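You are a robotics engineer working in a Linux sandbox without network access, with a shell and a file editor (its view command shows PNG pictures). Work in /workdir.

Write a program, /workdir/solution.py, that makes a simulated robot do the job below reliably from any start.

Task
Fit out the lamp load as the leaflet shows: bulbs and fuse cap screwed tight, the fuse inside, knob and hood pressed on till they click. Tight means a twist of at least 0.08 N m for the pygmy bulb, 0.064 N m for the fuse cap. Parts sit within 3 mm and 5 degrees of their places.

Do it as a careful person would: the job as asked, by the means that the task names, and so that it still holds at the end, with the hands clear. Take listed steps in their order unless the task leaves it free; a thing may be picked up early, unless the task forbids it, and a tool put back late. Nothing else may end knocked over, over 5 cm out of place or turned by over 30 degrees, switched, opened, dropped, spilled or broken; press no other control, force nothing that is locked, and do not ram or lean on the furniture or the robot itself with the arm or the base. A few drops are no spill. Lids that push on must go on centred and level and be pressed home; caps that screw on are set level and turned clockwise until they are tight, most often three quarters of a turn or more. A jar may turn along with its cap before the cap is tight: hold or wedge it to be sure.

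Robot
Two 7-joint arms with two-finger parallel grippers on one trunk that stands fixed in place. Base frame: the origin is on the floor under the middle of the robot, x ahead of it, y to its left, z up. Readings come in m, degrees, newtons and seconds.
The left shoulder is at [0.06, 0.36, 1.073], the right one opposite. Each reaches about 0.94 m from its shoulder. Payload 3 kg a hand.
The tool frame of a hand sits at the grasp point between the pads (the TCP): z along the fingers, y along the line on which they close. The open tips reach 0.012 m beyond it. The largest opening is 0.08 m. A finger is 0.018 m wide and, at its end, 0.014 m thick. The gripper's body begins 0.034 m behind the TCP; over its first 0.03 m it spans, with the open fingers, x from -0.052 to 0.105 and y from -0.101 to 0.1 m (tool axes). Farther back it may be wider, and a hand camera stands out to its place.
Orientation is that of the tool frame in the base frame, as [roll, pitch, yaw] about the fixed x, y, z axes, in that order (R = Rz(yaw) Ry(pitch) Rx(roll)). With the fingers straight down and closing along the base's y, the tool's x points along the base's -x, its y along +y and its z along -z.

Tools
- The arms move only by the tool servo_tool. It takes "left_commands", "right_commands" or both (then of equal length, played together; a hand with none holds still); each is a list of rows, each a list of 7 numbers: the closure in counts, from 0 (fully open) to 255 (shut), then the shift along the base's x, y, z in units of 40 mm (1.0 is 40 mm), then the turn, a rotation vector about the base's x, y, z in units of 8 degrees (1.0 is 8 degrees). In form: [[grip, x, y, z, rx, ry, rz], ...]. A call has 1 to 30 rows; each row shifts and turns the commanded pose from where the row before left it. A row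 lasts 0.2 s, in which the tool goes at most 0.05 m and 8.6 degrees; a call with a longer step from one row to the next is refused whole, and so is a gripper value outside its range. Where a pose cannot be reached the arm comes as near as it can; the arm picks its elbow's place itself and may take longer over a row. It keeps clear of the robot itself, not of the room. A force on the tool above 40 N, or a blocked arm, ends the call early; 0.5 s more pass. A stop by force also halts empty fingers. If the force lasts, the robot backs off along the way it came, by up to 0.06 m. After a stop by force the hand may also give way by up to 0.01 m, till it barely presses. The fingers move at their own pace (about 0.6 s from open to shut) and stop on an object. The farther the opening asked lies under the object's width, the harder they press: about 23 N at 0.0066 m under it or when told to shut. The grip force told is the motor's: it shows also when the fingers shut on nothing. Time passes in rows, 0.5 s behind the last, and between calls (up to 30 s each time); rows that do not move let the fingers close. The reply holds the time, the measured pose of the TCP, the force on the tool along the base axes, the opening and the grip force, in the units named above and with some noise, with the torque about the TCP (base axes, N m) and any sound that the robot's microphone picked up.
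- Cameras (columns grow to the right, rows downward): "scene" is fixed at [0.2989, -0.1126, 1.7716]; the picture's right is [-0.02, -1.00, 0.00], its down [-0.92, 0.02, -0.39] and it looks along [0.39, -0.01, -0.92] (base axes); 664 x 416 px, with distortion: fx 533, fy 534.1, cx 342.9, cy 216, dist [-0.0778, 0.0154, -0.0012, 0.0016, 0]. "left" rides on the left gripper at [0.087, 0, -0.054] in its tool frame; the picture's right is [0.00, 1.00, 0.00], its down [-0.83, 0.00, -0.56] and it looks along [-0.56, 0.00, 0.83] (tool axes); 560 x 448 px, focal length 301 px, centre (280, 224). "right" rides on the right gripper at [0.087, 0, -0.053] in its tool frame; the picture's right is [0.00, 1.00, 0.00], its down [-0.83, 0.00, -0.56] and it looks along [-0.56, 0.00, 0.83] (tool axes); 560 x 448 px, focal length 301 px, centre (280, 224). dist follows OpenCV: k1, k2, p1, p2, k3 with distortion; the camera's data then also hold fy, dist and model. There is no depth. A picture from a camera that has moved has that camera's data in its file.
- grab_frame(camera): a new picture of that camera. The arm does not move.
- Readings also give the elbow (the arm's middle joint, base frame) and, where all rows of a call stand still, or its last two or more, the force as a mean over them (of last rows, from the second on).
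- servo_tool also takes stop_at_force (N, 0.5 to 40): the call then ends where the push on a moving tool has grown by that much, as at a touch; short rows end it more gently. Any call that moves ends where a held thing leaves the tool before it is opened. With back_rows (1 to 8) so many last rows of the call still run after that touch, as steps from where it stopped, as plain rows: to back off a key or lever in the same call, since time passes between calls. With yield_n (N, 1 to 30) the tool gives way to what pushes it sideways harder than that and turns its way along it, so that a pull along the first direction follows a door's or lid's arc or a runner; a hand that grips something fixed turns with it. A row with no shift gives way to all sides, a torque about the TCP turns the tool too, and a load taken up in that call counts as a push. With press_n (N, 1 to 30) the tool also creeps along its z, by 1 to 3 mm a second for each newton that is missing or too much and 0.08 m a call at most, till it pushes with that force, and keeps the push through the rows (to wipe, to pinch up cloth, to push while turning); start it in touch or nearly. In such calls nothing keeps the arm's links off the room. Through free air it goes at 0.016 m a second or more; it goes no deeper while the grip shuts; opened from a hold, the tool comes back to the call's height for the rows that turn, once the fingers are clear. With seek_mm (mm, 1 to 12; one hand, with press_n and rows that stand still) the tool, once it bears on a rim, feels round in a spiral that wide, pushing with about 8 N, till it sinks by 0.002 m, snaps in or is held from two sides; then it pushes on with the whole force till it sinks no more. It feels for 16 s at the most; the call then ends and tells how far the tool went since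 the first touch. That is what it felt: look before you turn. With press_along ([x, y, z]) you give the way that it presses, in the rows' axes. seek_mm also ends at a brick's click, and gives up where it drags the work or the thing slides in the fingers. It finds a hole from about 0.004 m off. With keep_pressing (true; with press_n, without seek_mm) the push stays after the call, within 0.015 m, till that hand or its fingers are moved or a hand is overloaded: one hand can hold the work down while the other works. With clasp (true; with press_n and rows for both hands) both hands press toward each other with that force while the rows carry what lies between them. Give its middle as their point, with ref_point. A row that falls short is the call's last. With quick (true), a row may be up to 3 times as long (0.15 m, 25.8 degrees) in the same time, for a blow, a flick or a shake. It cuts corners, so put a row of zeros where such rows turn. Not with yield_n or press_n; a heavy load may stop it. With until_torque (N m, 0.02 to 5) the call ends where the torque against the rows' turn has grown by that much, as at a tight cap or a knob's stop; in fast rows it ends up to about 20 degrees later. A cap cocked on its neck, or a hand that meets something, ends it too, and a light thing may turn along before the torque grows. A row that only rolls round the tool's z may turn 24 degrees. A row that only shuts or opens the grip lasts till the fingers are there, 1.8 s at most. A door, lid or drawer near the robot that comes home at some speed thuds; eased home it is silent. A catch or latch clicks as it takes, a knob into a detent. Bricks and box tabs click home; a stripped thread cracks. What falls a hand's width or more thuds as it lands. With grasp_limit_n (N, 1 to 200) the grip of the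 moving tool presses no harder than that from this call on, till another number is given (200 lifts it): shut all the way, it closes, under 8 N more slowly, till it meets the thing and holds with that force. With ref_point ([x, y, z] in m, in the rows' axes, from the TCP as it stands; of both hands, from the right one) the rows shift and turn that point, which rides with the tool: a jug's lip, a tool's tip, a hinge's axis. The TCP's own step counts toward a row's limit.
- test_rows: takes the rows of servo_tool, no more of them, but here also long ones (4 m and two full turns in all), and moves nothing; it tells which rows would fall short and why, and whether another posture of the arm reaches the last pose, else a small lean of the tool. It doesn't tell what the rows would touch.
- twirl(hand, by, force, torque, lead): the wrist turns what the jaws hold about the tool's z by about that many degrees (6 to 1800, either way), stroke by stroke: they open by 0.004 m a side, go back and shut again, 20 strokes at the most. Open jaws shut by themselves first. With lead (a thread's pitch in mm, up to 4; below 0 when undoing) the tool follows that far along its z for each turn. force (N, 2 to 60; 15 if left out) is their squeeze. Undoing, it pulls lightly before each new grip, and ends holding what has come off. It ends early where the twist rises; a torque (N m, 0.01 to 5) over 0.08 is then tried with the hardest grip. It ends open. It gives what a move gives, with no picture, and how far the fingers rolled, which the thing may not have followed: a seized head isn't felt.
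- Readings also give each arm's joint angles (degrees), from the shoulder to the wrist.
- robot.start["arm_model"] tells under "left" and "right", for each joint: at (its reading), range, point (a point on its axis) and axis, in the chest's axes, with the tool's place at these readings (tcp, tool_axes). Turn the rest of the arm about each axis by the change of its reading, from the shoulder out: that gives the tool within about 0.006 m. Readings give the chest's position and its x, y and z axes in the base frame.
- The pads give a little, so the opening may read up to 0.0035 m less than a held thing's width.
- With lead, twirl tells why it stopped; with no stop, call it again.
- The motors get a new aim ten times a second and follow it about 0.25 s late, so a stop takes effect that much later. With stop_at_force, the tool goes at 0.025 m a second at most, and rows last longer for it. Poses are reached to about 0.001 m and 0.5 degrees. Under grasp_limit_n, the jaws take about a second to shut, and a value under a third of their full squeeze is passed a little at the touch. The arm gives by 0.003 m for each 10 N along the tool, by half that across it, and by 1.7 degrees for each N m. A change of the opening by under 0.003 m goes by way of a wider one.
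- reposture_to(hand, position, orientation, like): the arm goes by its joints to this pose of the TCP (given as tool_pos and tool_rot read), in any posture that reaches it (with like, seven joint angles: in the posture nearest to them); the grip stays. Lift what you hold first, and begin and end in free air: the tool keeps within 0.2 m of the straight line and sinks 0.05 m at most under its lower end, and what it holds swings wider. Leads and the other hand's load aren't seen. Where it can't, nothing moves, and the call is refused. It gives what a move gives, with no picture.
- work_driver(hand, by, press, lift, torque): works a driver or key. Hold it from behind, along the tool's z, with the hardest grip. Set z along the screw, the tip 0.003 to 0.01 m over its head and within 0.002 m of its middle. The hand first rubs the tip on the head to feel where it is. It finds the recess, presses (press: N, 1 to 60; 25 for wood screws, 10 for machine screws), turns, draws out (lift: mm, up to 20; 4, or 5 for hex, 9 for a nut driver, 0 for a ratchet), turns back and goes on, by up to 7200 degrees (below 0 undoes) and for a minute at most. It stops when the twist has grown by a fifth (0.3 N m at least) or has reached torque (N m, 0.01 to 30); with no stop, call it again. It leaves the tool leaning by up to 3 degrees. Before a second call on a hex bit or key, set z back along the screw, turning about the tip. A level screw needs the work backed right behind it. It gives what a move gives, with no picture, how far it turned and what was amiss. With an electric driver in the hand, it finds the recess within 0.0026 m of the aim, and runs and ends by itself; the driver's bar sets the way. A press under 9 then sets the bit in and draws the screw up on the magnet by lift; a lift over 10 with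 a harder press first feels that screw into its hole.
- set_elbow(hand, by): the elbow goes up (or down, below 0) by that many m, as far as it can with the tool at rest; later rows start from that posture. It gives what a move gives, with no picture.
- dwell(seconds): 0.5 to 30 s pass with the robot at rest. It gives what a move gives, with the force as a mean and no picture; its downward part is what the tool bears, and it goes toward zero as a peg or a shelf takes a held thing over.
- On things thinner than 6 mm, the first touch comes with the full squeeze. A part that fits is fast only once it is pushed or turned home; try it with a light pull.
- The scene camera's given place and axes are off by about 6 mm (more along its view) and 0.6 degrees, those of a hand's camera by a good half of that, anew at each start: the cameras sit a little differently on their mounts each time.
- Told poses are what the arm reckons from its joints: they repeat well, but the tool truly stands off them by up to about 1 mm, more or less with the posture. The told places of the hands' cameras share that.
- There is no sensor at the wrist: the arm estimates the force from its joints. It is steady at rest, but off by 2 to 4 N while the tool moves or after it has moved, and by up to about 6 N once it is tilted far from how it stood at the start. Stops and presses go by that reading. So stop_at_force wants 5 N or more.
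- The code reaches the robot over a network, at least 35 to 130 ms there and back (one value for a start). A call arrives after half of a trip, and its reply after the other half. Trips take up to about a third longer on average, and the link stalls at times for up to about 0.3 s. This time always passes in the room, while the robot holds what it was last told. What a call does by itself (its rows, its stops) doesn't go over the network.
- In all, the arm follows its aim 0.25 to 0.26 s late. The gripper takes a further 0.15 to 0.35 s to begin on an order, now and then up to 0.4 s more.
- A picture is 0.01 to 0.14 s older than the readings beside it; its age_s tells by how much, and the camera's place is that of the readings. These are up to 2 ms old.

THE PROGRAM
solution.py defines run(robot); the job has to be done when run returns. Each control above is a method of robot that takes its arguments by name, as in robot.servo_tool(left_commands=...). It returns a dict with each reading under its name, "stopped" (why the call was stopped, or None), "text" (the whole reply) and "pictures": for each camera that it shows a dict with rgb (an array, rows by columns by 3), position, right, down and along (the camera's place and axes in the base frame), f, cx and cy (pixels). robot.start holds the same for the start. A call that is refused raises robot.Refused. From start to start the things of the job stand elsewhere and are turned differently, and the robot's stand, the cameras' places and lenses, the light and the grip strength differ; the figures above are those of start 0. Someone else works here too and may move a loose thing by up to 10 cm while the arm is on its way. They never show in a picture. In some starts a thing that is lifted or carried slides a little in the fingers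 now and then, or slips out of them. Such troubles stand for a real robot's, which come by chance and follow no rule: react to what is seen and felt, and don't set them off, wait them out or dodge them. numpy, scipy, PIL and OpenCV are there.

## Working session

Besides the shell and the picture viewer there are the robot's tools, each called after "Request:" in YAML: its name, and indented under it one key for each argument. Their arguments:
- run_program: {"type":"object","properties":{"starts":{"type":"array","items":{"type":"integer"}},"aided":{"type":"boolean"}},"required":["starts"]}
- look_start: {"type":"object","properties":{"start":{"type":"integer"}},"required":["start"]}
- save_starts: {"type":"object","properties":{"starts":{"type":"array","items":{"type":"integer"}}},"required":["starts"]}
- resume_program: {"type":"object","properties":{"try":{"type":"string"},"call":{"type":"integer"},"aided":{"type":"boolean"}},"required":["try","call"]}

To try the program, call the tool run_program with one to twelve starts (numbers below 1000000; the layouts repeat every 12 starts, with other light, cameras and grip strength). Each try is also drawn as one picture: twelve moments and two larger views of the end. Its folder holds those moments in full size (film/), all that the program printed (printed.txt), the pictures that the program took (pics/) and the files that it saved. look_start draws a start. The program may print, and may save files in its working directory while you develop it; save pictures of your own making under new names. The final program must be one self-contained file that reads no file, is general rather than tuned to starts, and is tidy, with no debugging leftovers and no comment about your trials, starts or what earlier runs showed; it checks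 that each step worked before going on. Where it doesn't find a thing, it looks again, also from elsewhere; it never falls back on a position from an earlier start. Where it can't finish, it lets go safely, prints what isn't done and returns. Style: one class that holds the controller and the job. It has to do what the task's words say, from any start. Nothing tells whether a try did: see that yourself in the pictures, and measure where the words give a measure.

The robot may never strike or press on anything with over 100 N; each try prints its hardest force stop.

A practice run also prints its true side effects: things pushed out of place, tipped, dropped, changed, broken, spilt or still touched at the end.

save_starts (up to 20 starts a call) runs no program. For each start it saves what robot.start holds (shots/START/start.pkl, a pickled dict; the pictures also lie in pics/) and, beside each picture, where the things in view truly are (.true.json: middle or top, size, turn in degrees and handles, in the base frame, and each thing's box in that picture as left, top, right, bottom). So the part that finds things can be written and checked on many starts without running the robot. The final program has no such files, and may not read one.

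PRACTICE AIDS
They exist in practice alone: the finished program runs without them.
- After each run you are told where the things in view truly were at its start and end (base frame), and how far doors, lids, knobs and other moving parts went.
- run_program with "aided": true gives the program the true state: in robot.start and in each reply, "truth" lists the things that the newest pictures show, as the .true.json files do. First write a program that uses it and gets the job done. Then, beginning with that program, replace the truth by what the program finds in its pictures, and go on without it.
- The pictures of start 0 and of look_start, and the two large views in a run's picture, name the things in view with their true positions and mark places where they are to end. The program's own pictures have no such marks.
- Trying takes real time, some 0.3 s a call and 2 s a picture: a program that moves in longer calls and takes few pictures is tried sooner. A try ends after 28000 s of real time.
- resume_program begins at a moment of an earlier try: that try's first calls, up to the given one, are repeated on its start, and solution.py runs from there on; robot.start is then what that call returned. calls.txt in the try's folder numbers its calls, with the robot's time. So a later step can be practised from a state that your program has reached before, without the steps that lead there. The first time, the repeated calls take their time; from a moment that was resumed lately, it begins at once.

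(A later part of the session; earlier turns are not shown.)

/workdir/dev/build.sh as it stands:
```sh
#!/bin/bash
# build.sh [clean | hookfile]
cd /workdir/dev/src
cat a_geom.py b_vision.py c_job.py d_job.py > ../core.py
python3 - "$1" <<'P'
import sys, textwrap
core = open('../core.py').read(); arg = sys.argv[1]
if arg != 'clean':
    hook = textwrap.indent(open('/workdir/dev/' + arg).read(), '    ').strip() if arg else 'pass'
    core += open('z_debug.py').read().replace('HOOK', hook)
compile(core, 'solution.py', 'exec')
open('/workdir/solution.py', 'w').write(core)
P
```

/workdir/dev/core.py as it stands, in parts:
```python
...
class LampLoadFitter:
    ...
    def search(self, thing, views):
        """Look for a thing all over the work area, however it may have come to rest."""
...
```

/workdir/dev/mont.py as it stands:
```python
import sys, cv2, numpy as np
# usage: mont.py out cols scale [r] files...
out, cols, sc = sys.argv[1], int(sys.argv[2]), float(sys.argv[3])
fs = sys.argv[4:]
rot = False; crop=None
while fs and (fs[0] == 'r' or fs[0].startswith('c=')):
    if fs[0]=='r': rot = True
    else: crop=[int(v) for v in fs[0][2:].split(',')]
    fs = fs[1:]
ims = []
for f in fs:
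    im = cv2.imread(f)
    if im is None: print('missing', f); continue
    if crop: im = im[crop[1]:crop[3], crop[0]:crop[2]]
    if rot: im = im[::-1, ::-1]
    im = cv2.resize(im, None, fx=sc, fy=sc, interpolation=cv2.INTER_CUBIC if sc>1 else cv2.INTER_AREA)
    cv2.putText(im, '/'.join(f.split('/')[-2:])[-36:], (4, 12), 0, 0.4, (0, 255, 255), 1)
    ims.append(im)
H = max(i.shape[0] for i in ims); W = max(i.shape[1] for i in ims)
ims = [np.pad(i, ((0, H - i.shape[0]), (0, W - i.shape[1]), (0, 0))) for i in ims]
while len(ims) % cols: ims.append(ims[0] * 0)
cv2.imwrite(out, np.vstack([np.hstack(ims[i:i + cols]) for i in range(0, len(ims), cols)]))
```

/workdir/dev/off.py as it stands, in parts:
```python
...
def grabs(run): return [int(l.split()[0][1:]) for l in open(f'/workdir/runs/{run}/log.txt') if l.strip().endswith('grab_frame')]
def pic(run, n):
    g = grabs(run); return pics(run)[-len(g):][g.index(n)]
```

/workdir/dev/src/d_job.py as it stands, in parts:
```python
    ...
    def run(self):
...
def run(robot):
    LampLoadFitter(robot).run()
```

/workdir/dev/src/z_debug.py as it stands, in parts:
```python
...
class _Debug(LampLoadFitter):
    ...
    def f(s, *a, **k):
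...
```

```bash
cd /workdir/runs; awk '/>> pick hood/{on=1} />> check_seated hood/{on=0} on' 047_start103/log.txt | grep -v -E "^ track (bulb|rack|case|leaflet)" | cut -c1-260
```

```text
>> pick hood #322 696s wall 1160
   #323 700s servo15  (786.7 -85.5 853.6) 30/-11 F 0.4 0.6 0.1 Mz -0.05 E(318 175 1148) w66.6 0.1 off -0.2 0.0 -0.2|0.1 0.2 -0.1 
   #324 grab_frame
 track hood -> True 0.96/144 0.84/149 (811.3 -90.6 738.8) h169.5 t0.1  err(1.3 -0.6 -1.2) true yaw -10.0 tilt 0 
   #325 702s servo2  (787.4 -86.0 841.0) 30/-11 F 0.0 2.3 1.5 Mz -0.05 E(320 174 1139) w66.6 0.1 off 0.8 0.1 0.2|0.1 0.3 -0.2 
   #326 704s servo7 {'stop_at_force': 8} (786.6 -85.8 808.8) 30/-11 F 1.3 0.7 0.1 Mz 0.04 E(324 172 1116) w66.6 0.0 off 0.0 0.3 0.0|0.1 0.3 -0.2 
   #327 705s servo1  (786.6 -85.9 808.8) 30/-11 F 0.6 1.1 0.1 Mz 0.04 E(324 172 1116) w66.6 0.0 off 0.0 0.2 0.0|0.1 0.3 -0.2 
   #328 grab_frame
 track hood -> True 0.98/200 0.98/200 (811.2 -90.6 739.2) h169.6 t0.1  err(1.2 -0.6 -0.8) true yaw -10.0 tilt 0 
 track hood -> True 0.97/343 0.97/343 (811.2 -90.6 739.2) h169.5 t0.1  err(1.2 -0.7 -0.8) true yaw -10.0 tilt 0 
   #329 706s servo2  (786.6 -85.9 808.7) 30/-11 F 0.7 1.1 0.0 Mz 0.01 E(324 172 1116) w66.6 0.1 off 0.0 0.3 -0.6|0.0 0.1 -0.3 
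   #330 708s servo1 {'grasp_limit_n': 200} (786.6 -85.9 808.7) 30/-11 F -0.6 2.1 0.3 Mz -0.09 E(324 172 1116) w52.9 30.6 off 0.0 0.3 -0.6|0.0 0.0 -0.3 
>> lift_hood  #330 708s wall 1175
   #331 709s servo3  (786.4 -85.8 832.7) 30/-11 F -0.6 1.1 -1.7 Mz -0.08 E(321 173 1134) w52.9 30.8 off -0.2 0.4 -0.6|0.0 0.1 -0.3 
   #332 grab_frame
 track_in_hand hood -> True 0.99/200 1.00/200 (811.0 -90.4 763.3) h-10.5 t0.2 inhand (12.9 0.1 72.8) h-0.2 t150.1 err(1.1 -0.5 -0.7) true yaw -11.0 tilt 0 rel(23.6 -4.0 -28.9) 
>> set_in hood #332 709s wall 1179
   #333 712s servo19  (794.6 -47.2 900.5) 30/-28 F -0.7 3.7 0.8 Mz -0.32 E(329 222 1195) w0.0 24.3 off -23.7 -133.3 -23.2|0.2 -0.6 64.5 ['stopped in row 8 (left hand): the held thing left the tool; the commanded pose is now the measured one']
>> set_in hood #333 712s wall 1183
>> survey hood #333 712s wall 1183
   #334 715s servo14  (624.7 48.6 1061.4) -6/0 F -1.0 1.8 -1.6 Mz -0.03 E(226 273 1340) w80.1 0.0 off -1.9 -1.4 -3.8|-0.1 0.5 0.1 
   #335 717s servo7  (626.4 49.8 1065.6) -5/0 F 1.3 1.4 -1.5 Mz -0.03 E(226 273 1341) w80.1 0.0 off -0.2 -0.2 0.4|0.3 0.1 0.1 
   #336 grab_frame
 track hood -> False  LOST  TRUE [([0.798, -0.089, 0.78], 0)] 
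   #337 721s servo15  (717.6 79.5 952.3) -0/35 F 0.6 2.4 0.4 Mz 0.08 E(290 251 1278) w80.1 0.0 off 0.3 0.3 -0.2|0.1 0.3 -0.1 
   #338 grab_frame
   #339 725s servo15  (725.7 85.8 874.1) 22/-20 F 1.5 0.6 -0.8 Mz -0.13 E(299 274 1278) w80.1 0.0 off 0.5 0.3 0.1|0.2 -0.1 -0.1 
   #340 grab_frame
   #341 729s servo15  (795.4 119.9 894.6) 10/-90 F 1.3 2.0 -0.1 Mz 0.18 E(361 327 1195) w80.1 0.0 off 0.2 0.3 0.1|-0.0 0.2 0.2 
   #342 grab_frame
   #343 733s servo15  (704.8 42.2 985.7) 0/-50 F 1.7 2.5 1.0 Mz -0.01 E(300 283 1281) w80.1 0.0 off -0.2 0.3 0.1|0.2 -0.2 -0.1 
   #344 grab_frame
 track hood -> False  LOST  TRUE [([0.798, -0.089, 0.78], 0)] 
 search hood -> None 0.81/517 0.81/517 0.81/517 0.80/517 0.81/517 0.81/517 (798.2 -88.4 739.1) h171.6 t0.1  err(0.3 0.6 -0.9) true yaw -8.0 tilt 0 cpu 25.2
 plan_pick hood ->   (798.2 -88.4 739.1) h171.6 t0.1  err(0.3 0.6 -0.9) true yaw -8.0 tilt 0 
>> pick hood #344 733s wall 1238
   #345 758s servo17  (774.1 -84.3 853.8) 30/-8 F 0.4 1.3 -0.3 Mz -0.12 E(321 186 1163) w66.9 0.1 off 0.5 0.4 -0.3|0.3 0.2 0.1 
   #346 grab_frame
 track hood -> True 0.95/144 0.95/144 (798.9 -89.0 738.8) h171.8 t0.1  err(0.8 0.0 -1.2) true yaw -8.0 tilt 0 
   #347 759s servo2  (774.1 -85.5 840.9) 30/-8 F -0.4 1.6 -0.8 Mz -0.13 E(322 183 1154) w66.9 0.1 off 0.1 -0.1 0.1|0.1 -0.1 -0.1 
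   #348 761s servo7 {'stop_at_force': 8} (774.3 -85.3 809.3) 30/-8 F 0.5 1.9 -0.8 Mz -0.12 E(326 181 1133) w66.9 0.2 off 0.3 0.1 0.5|0.1 -0.1 0.0 
   #349 762s servo1  (774.3 -85.2 809.0) 30/-8 F -0.5 1.5 -1.0 Mz -0.1 E(326 181 1133) w66.9 0.0 off 0.3 0.2 0.2|0.2 -0.1 -0.0 
   #350 grab_frame
 track hood -> True 0.98/200 0.98/200 (798.8 -88.8 739.1) h171.9 t0.1  err(0.8 0.2 -0.9) true yaw -8.0 tilt 0 
 track hood -> True 0.98/344 0.98/344 (798.8 -88.9 739.0) h171.8 t0.1  err(0.8 0.0 -1.0) true yaw -8.0 tilt 0 
   #351 764s servo2  (774.3 -85.2 809.0) 30/-8 F -0.3 1.3 -1.0 Mz -0.1 E(326 181 1133) w66.9 0.0 off 0.3 0.2 -0.1|0.1 -0.2 -0.0 
   #352 765s servo1 {'grasp_limit_n': 200} (774.3 -85.2 809.0) 30/-8 F -0.5 2.7 -1.4 Mz -0.12 E(326 180 1133) w52.9 31.1 off 0.3 0.2 -0.1|0.1 -0.2 0.1 
>> lift_hood  #352 765s wall 1267
   #353 767s servo3  (774.3 -85.3 833.1) 30/-8 F 0.3 -0.1 -2.0 Mz -0.09 E(323 183 1149) w52.9 30.8 off 0.3 0.1 0.0|0.2 -0.1 -0.0 
   #354 grab_frame
 track_in_hand hood -> True 1.00/200 1.00/200 (798.9 -88.2 763.4) h-8.1 t0.2 inhand (13.3 -0.1 72.7) h-0.2 t149.8 err(1.0 0.7 -0.6) true yaw -8.0 tilt 0 rel(23.8 -4.1 -29.0) 
>> set_in hood #354 767s wall 1271
   #355 769s servo20  (784.8 -48.4 907.7) 30/-26 F 0.4 1.7 0.9 Mz -0.29 E(330 235 1207) w0.0 24.4 off -32.6 -134.2 -16.5|-0.1 -0.6 66.6 ['stopped in row 8 (left hand): the held thing left the tool; the commanded pose is now the measured one']
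>> set_in hood #355 769s wall 1274
>> survey hood #355 769s wall 1274
   #356 773s servo14  (625.2 47.8 1062.6) -5/0 F 0.4 2.3 1.0 Mz -0.06 E(232 285 1340) w80.1 0.1 off -1.4 -2.2 -2.6|0.2 0.1 -0.0 
   #357 775s servo7  (626.3 50.5 1064.5) -5/0 F 1.4 2.2 -0.4 Mz -0.03 E(232 285 1340) w80.1 0.1 off -0.3 0.5 -0.7|0.2 0.1 -0.0 
   #358 grab_frame
 track hood -> False  LOST  TRUE [([0.774, -0.076, 0.78], 0)] 
   #359 779s servo15  (717.7 79.4 952.2) -0/35 F 0.3 0.8 -1.8 Mz 0.09 E(296 267 1279) w80.1 0.0 off 0.4 0.2 -0.3|-0.1 0.2 -0.0 
   #360 grab_frame
   #361 782s servo15  (725.3 85.4 873.9) 22/-20 F -0.4 0.5 -1.2 Mz -0.01 E(306 291 1276) w80.1 0.0 off 0.1 -0.1 -0.1|0.0 0.3 0.1 
   #362 grab_frame
   #363 786s servo15  (795.2 120.2 894.0) 10/-90 F 0.7 2.1 -1.2 Mz -0.04 E(365 337 1188) w80.1 0.0 off 0.0 0.6 -0.5|0.2 0.4 0.1 
   #364 grab_frame
   #365 790s servo15  (705.5 42.4 984.8) -0/-50 F 1.4 2.2 -1.3 Mz 0.08 E(309 296 1275) w80.1 0.0 off 0.5 0.5 -0.8|0.2 0.2 0.2 
   #366 grab_frame
 track hood -> False  LOST  TRUE [([0.774, -0.076, 0.78], 0)] 
 search hood -> None 0.86/512 0.87/512 0.86/512 0.46/483 0.86/512 0.28/488 (774.7 -76.0 738.9) h170.6 t0.1  err(0.8 -0.1 -1.1) true yaw -9.0 tilt 0 cpu 18.9
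 plan_pick hood ->   (774.7 -76.0 738.9) h170.6 t0.1  err(0.8 -0.1 -1.1) true yaw -9.0 tilt 0 
>> pick hood #366 790s wall 1318
   #367 813s servo16  (750.2 -71.8 853.5) 30/-9 F 0.1 1.2 0.4 Mz -0.13 E(320 204 1194) w66.9 0.1 off -0.0 0.2 -0.4|-0.1 0.2 0.0 
   #368 grab_frame
 track hood -> True 0.96/145 0.96/145 (775.2 -76.4 738.8) h170.7 t0.1  err(1.2 -0.4 -1.2) true yaw -9.0 tilt 0 
   #369 814s servo2  (750.2 -72.3 840.8) 30/-9 F -0.6 1.2 -1.1 Mz -0.06 E(322 202 1186) w66.9 0.1 off -0.3 0.1 0.0|-0.1 0.4 -0.1 
   #370 817s servo7 {'stop_at_force': 8} (750.2 -72.1 808.7) 30/-9 F -0.1 0.8 0.2 Mz -0.03 E(327 197 1165) w66.9 0.0 off -0.3 0.3 -0.1|-0.1 0.4 -0.1 
   #371 817s servo1  (750.1 -72.1 808.7) 30/-9 F -0.1 0.4 -0.4 Mz -0.03 E(327 197 1165) w66.9 0.1 off -0.4 0.3 -0.1|-0.1 0.4 -0.1 
   #372 grab_frame
 track hood -> True 0.98/200 0.98/200 (774.7 -76.6 739.0) h170.6 t0.1  err(0.7 -0.6 -1.0) true yaw -9.0 tilt 0 
 track hood -> True 0.97/345 0.97/345 (774.8 -76.4 739.0) h170.8 t0.1  err(0.8 -0.4 -1.0) true yaw -9.0 tilt 0 
   #373 819s servo2  (750.1 -72.1 808.7) 30/-9 F -0.1 0.5 -0.8 Mz -0.04 E(327 197 1165) w66.9 0.1 off -0.1 0.3 -0.3|-0.1 0.3 -0.1 
   #374 820s servo1 {'grasp_limit_n': 200} (750.2 -72.1 808.6) 30/-9 F 0.8 -0.7 -0.4 Mz -0.02 E(327 197 1165) w52.9 30.7 off -0.0 0.3 -0.4|-0.1 0.4 -0.0 
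>> lift_hood  #374 820s wall 1345
   #375 822s servo3  (750.1 -72.1 832.4) 30/-9 F 0.4 2.9 -2.2 Mz -0.21 E(323 200 1181) w52.9 30.9 off -0.1 0.3 -0.6|-0.0 0.5 -0.1 
   #376 grab_frame
 track_in_hand hood -> True 0.99/200 0.71/200 (774.8 -76.2 763.1) h-9.5 t0.1 inhand (12.1 0.1 72.7) h0.2 t150.4 err(0.8 -0.3 -0.9) true yaw -9.0 tilt 0 rel(24.1 -3.9 -28.3) 
>> set_in hood #376 822s wall 1349
   #377 827s servo19  (818.1 86.5 923.4) 29/-92 F 0.5 1.5 -1.0 Mz 0.16 E(379 359 1144) w52.9 31.2 off 0.3 0.4 -0.2|0.4 0.3 0.2 
   #378 grab_frame
 track_in_hand hood -> True 1.00/200 1.00/200 (816.5 62.7 853.6) h-91.9 t0.7 inhand (12.2 0.0 72.6) h0.1 t150.4 err(-0.3 -0.7 -1.4) true yaw -92.0 tilt 1 rel(-0.7 -24.2 -28.1) 
   #379 828s servo4  (817.6 85.9 915.1) 29/-92 F 1.0 1.1 -0.8 Mz 0.15 E(379 361 1142) w52.9 31.5 off 0.5 0.2 -0.5|0.2 0.2 0.3 
   #380 grab_frame
 track_in_hand hood -> True 1.00/200 1.00/200 (816.7 61.9 845.5) h-91.9 t0.4 inhand (12.3 0.0 72.7) h0.2 t150.3 err(-0.3 -0.4 -1.5) true yaw -92.0 tilt 0 rel(-0.5 -24.7 -27.9) 
   #381 833s servo17  (817.5 85.8 854.7) 29/-92 F -1.5 3.4 -1.2 Mz 0.15 E(384 357 1113) w52.9 31.0 off -0.0 -0.1 -0.4|0.3 0.2 0.3 
   #382 grab_frame
 track_in_hand hood -> True 0.99/200 0.99/200 (816.6 61.7 785.2) h-91.8 t0.5 inhand (12.5 0.1 72.7) h0.1 t150.2 err(-0.4 -0.6 -0.8) true yaw -92.0 tilt 0 rel(-0.4 -24.4 -28.7) 
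   #383 834s servo2  (816.9 86.2 854.4) 29/-92 F -1.5 3.0 -1.5 Mz 0.14 E(384 359 1114) w52.9 31.2 off -0.3 0.3 -0.8|0.4 0.2 0.1 
   #384 grab_frame
 track_in_hand hood -> True 0.99/200 0.99/200 (816.0 62.3 784.7) h-91.8 t0.4 inhand (12.4 0.0 72.7) h0.1 t150.3 err(-0.0 -0.0 -1.3) true yaw -92.0 tilt 0 rel(-0.8 -25.0 -28.2) 
   #385 836s servo2  (817.1 85.3 854.2) 29/-92 F 1.3 2.9 -2.4 Mz -0.08 E(384 357 1113) w52.9 31.2 off -0.0 0.1 -0.6|0.4 0.1 -0.1 
   #386 837s servo6 {'stop_at_force': 7} (817.5 85.3 846.8) 30/-92 F 1.0 -0.2 -0.3 Mz 0.03 E(385 356 1108) w52.9 31.0 off 0.4 0.1 -0.5|0.1 0.2 -0.1 
>> press  #386 837s wall 1378
   #387 838s servo1 {'stop_at_force': 20} (817.6 85.3 846.8) 30/-92 F 1.0 -0.6 -0.1 Mz 0.03 E(385 356 1108) w52.9 31.0 off 0.4 0.1 -0.5|0.1 0.2 -0.1 
   #388 839s servo2  (817.6 85.3 846.7) 30/-92 F 1.1 0.8 2.1 Mz 0.03 E(385 356 1108) w52.9 30.7 off 0.4 0.1 0.9|0.1 0.2 -0.1 
   #389 840s servo2  (817.3 84.7 845.8) 30/-92 F 0.0 -0.6 2.3 Mz 0.06 E(385 355 1107) w52.9 31.3 off 0.1 -0.5 1.5|0.1 0.2 -0.1 ['heard: snap']
   #390 841s servo2  (817.3 84.7 845.8) 30/-92 F 0.3 -0.2 2.9 Mz 0.04 E(385 355 1107) w52.9 30.5 off 0.1 -0.5 1.0|0.1 0.2 -0.1 
   #391 844s servo1  (817.3 84.7 845.8) 30/-92 F 1.0 1.1 -0.8 Mz 0.07 E(385 355 1108) w59.9 0.1 off 0.1 -0.5 1.0|0.1 0.2 -0.1 
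```

```bash
cd /workdir/dev; python3 - <<'P'
from off import *
import subprocess
g=[n for n in grabs('047_start103') if n>=318]
fs=[pic('047_start103',n) for n in g]
print(g)
subprocess.run(['python3','mont.py','/tmp/m.png','7','0.4','r']+fs[:28])
P
```

```text
[320, 322, 324, 328, 332, 336, 338, 340, 342, 344, 346, 350, 354, 358, 360, 362, 364, 366, 368, 372, 376, 378, 380, 382, 384, 393]
```

View /tmp/m.png

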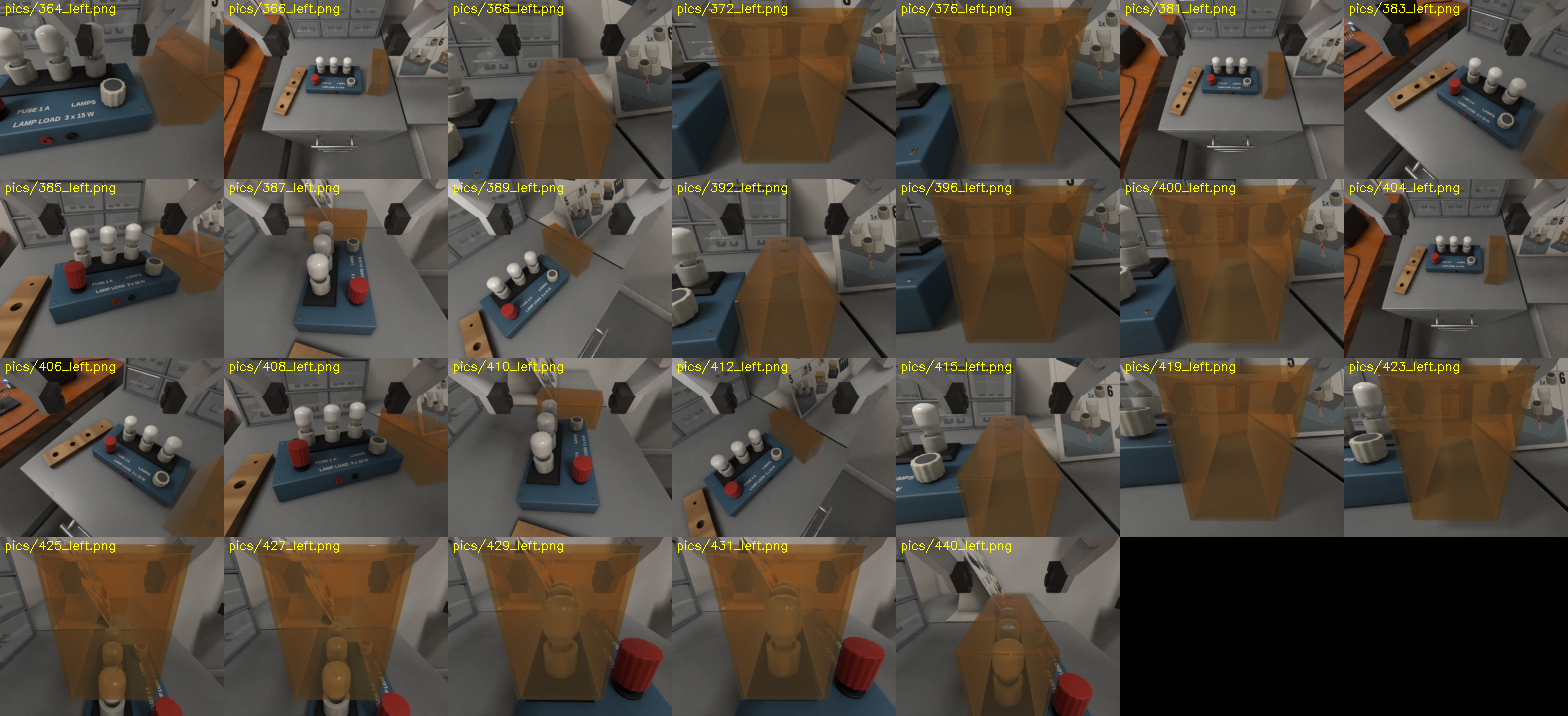

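```bash
cd /workdir/runs; python3 - <<'P'
import glob,re
for name in ('knob','hood'):
    out=[]
    for run in sorted(glob.glob('045_*')+glob.glob('047_*')):
        B=open(run+'/log.txt').read().split('\n>> ')
        for k,b in enumerate(B):
            if b.startswith('press') and B[k-1].startswith('set_in '+name):
                F=[(float(m.group(1)), 'snap' in l) for l in b.split('\n') for m in [re.search(r' F \S+ \S+ (\S+) Mz',l)] if m]
                i=[j for j,f in enumerate(F) if f[1]]
                out.append('%s:%s'%(i[0] if i else None, '/'.join('%.0f'%f[0] for f in F[max(0,i[0]-1):i[0]+1]) if i else F))
    print(name, *out)
P
```

```text
knob 2:2/3 3:3/3 2:-0/1 2:3/5 2:2/4 2:3/5 2:1/2 2:1/2 2:1/2 2:4/6 2:3/4 2:-0/3 2:3/3 2:2/4 2:3/3 2:2/3 2:1/2 2:2/4 1:2/0 2:3/4 2:2/2 2:3/3 2:0/2 2:4/5
hood 2:2/4 3:2/2 2:-0/3 3:2/4 2:4/6 2:2/4 2:0/4 1:2/4 2:3/4 2:3/4 2:2/4 2:0/4 2:0/4 2:2/2 2:2/4 3:3/4 1:-3/-1 2:3/5 2:1/3 2:1/3 2:-1/1 2:0/2 2:0/2 2:4/6
```

```bash
cd /workdir/dev && cp -r src old/src_v5 && ./build.sh clean && cp /workdir/solution.py old/solution_v5.py && grep -n -i -E "debug|truth|open\(|pickle" /workdir/solution.py; wc -l /workdir/solution.py; python3 -m pyflakes /workdir/solution.py 2>&1 | head
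```

```text
1244 /workdir/solution.py
python3.13: No module named pyflakes
```

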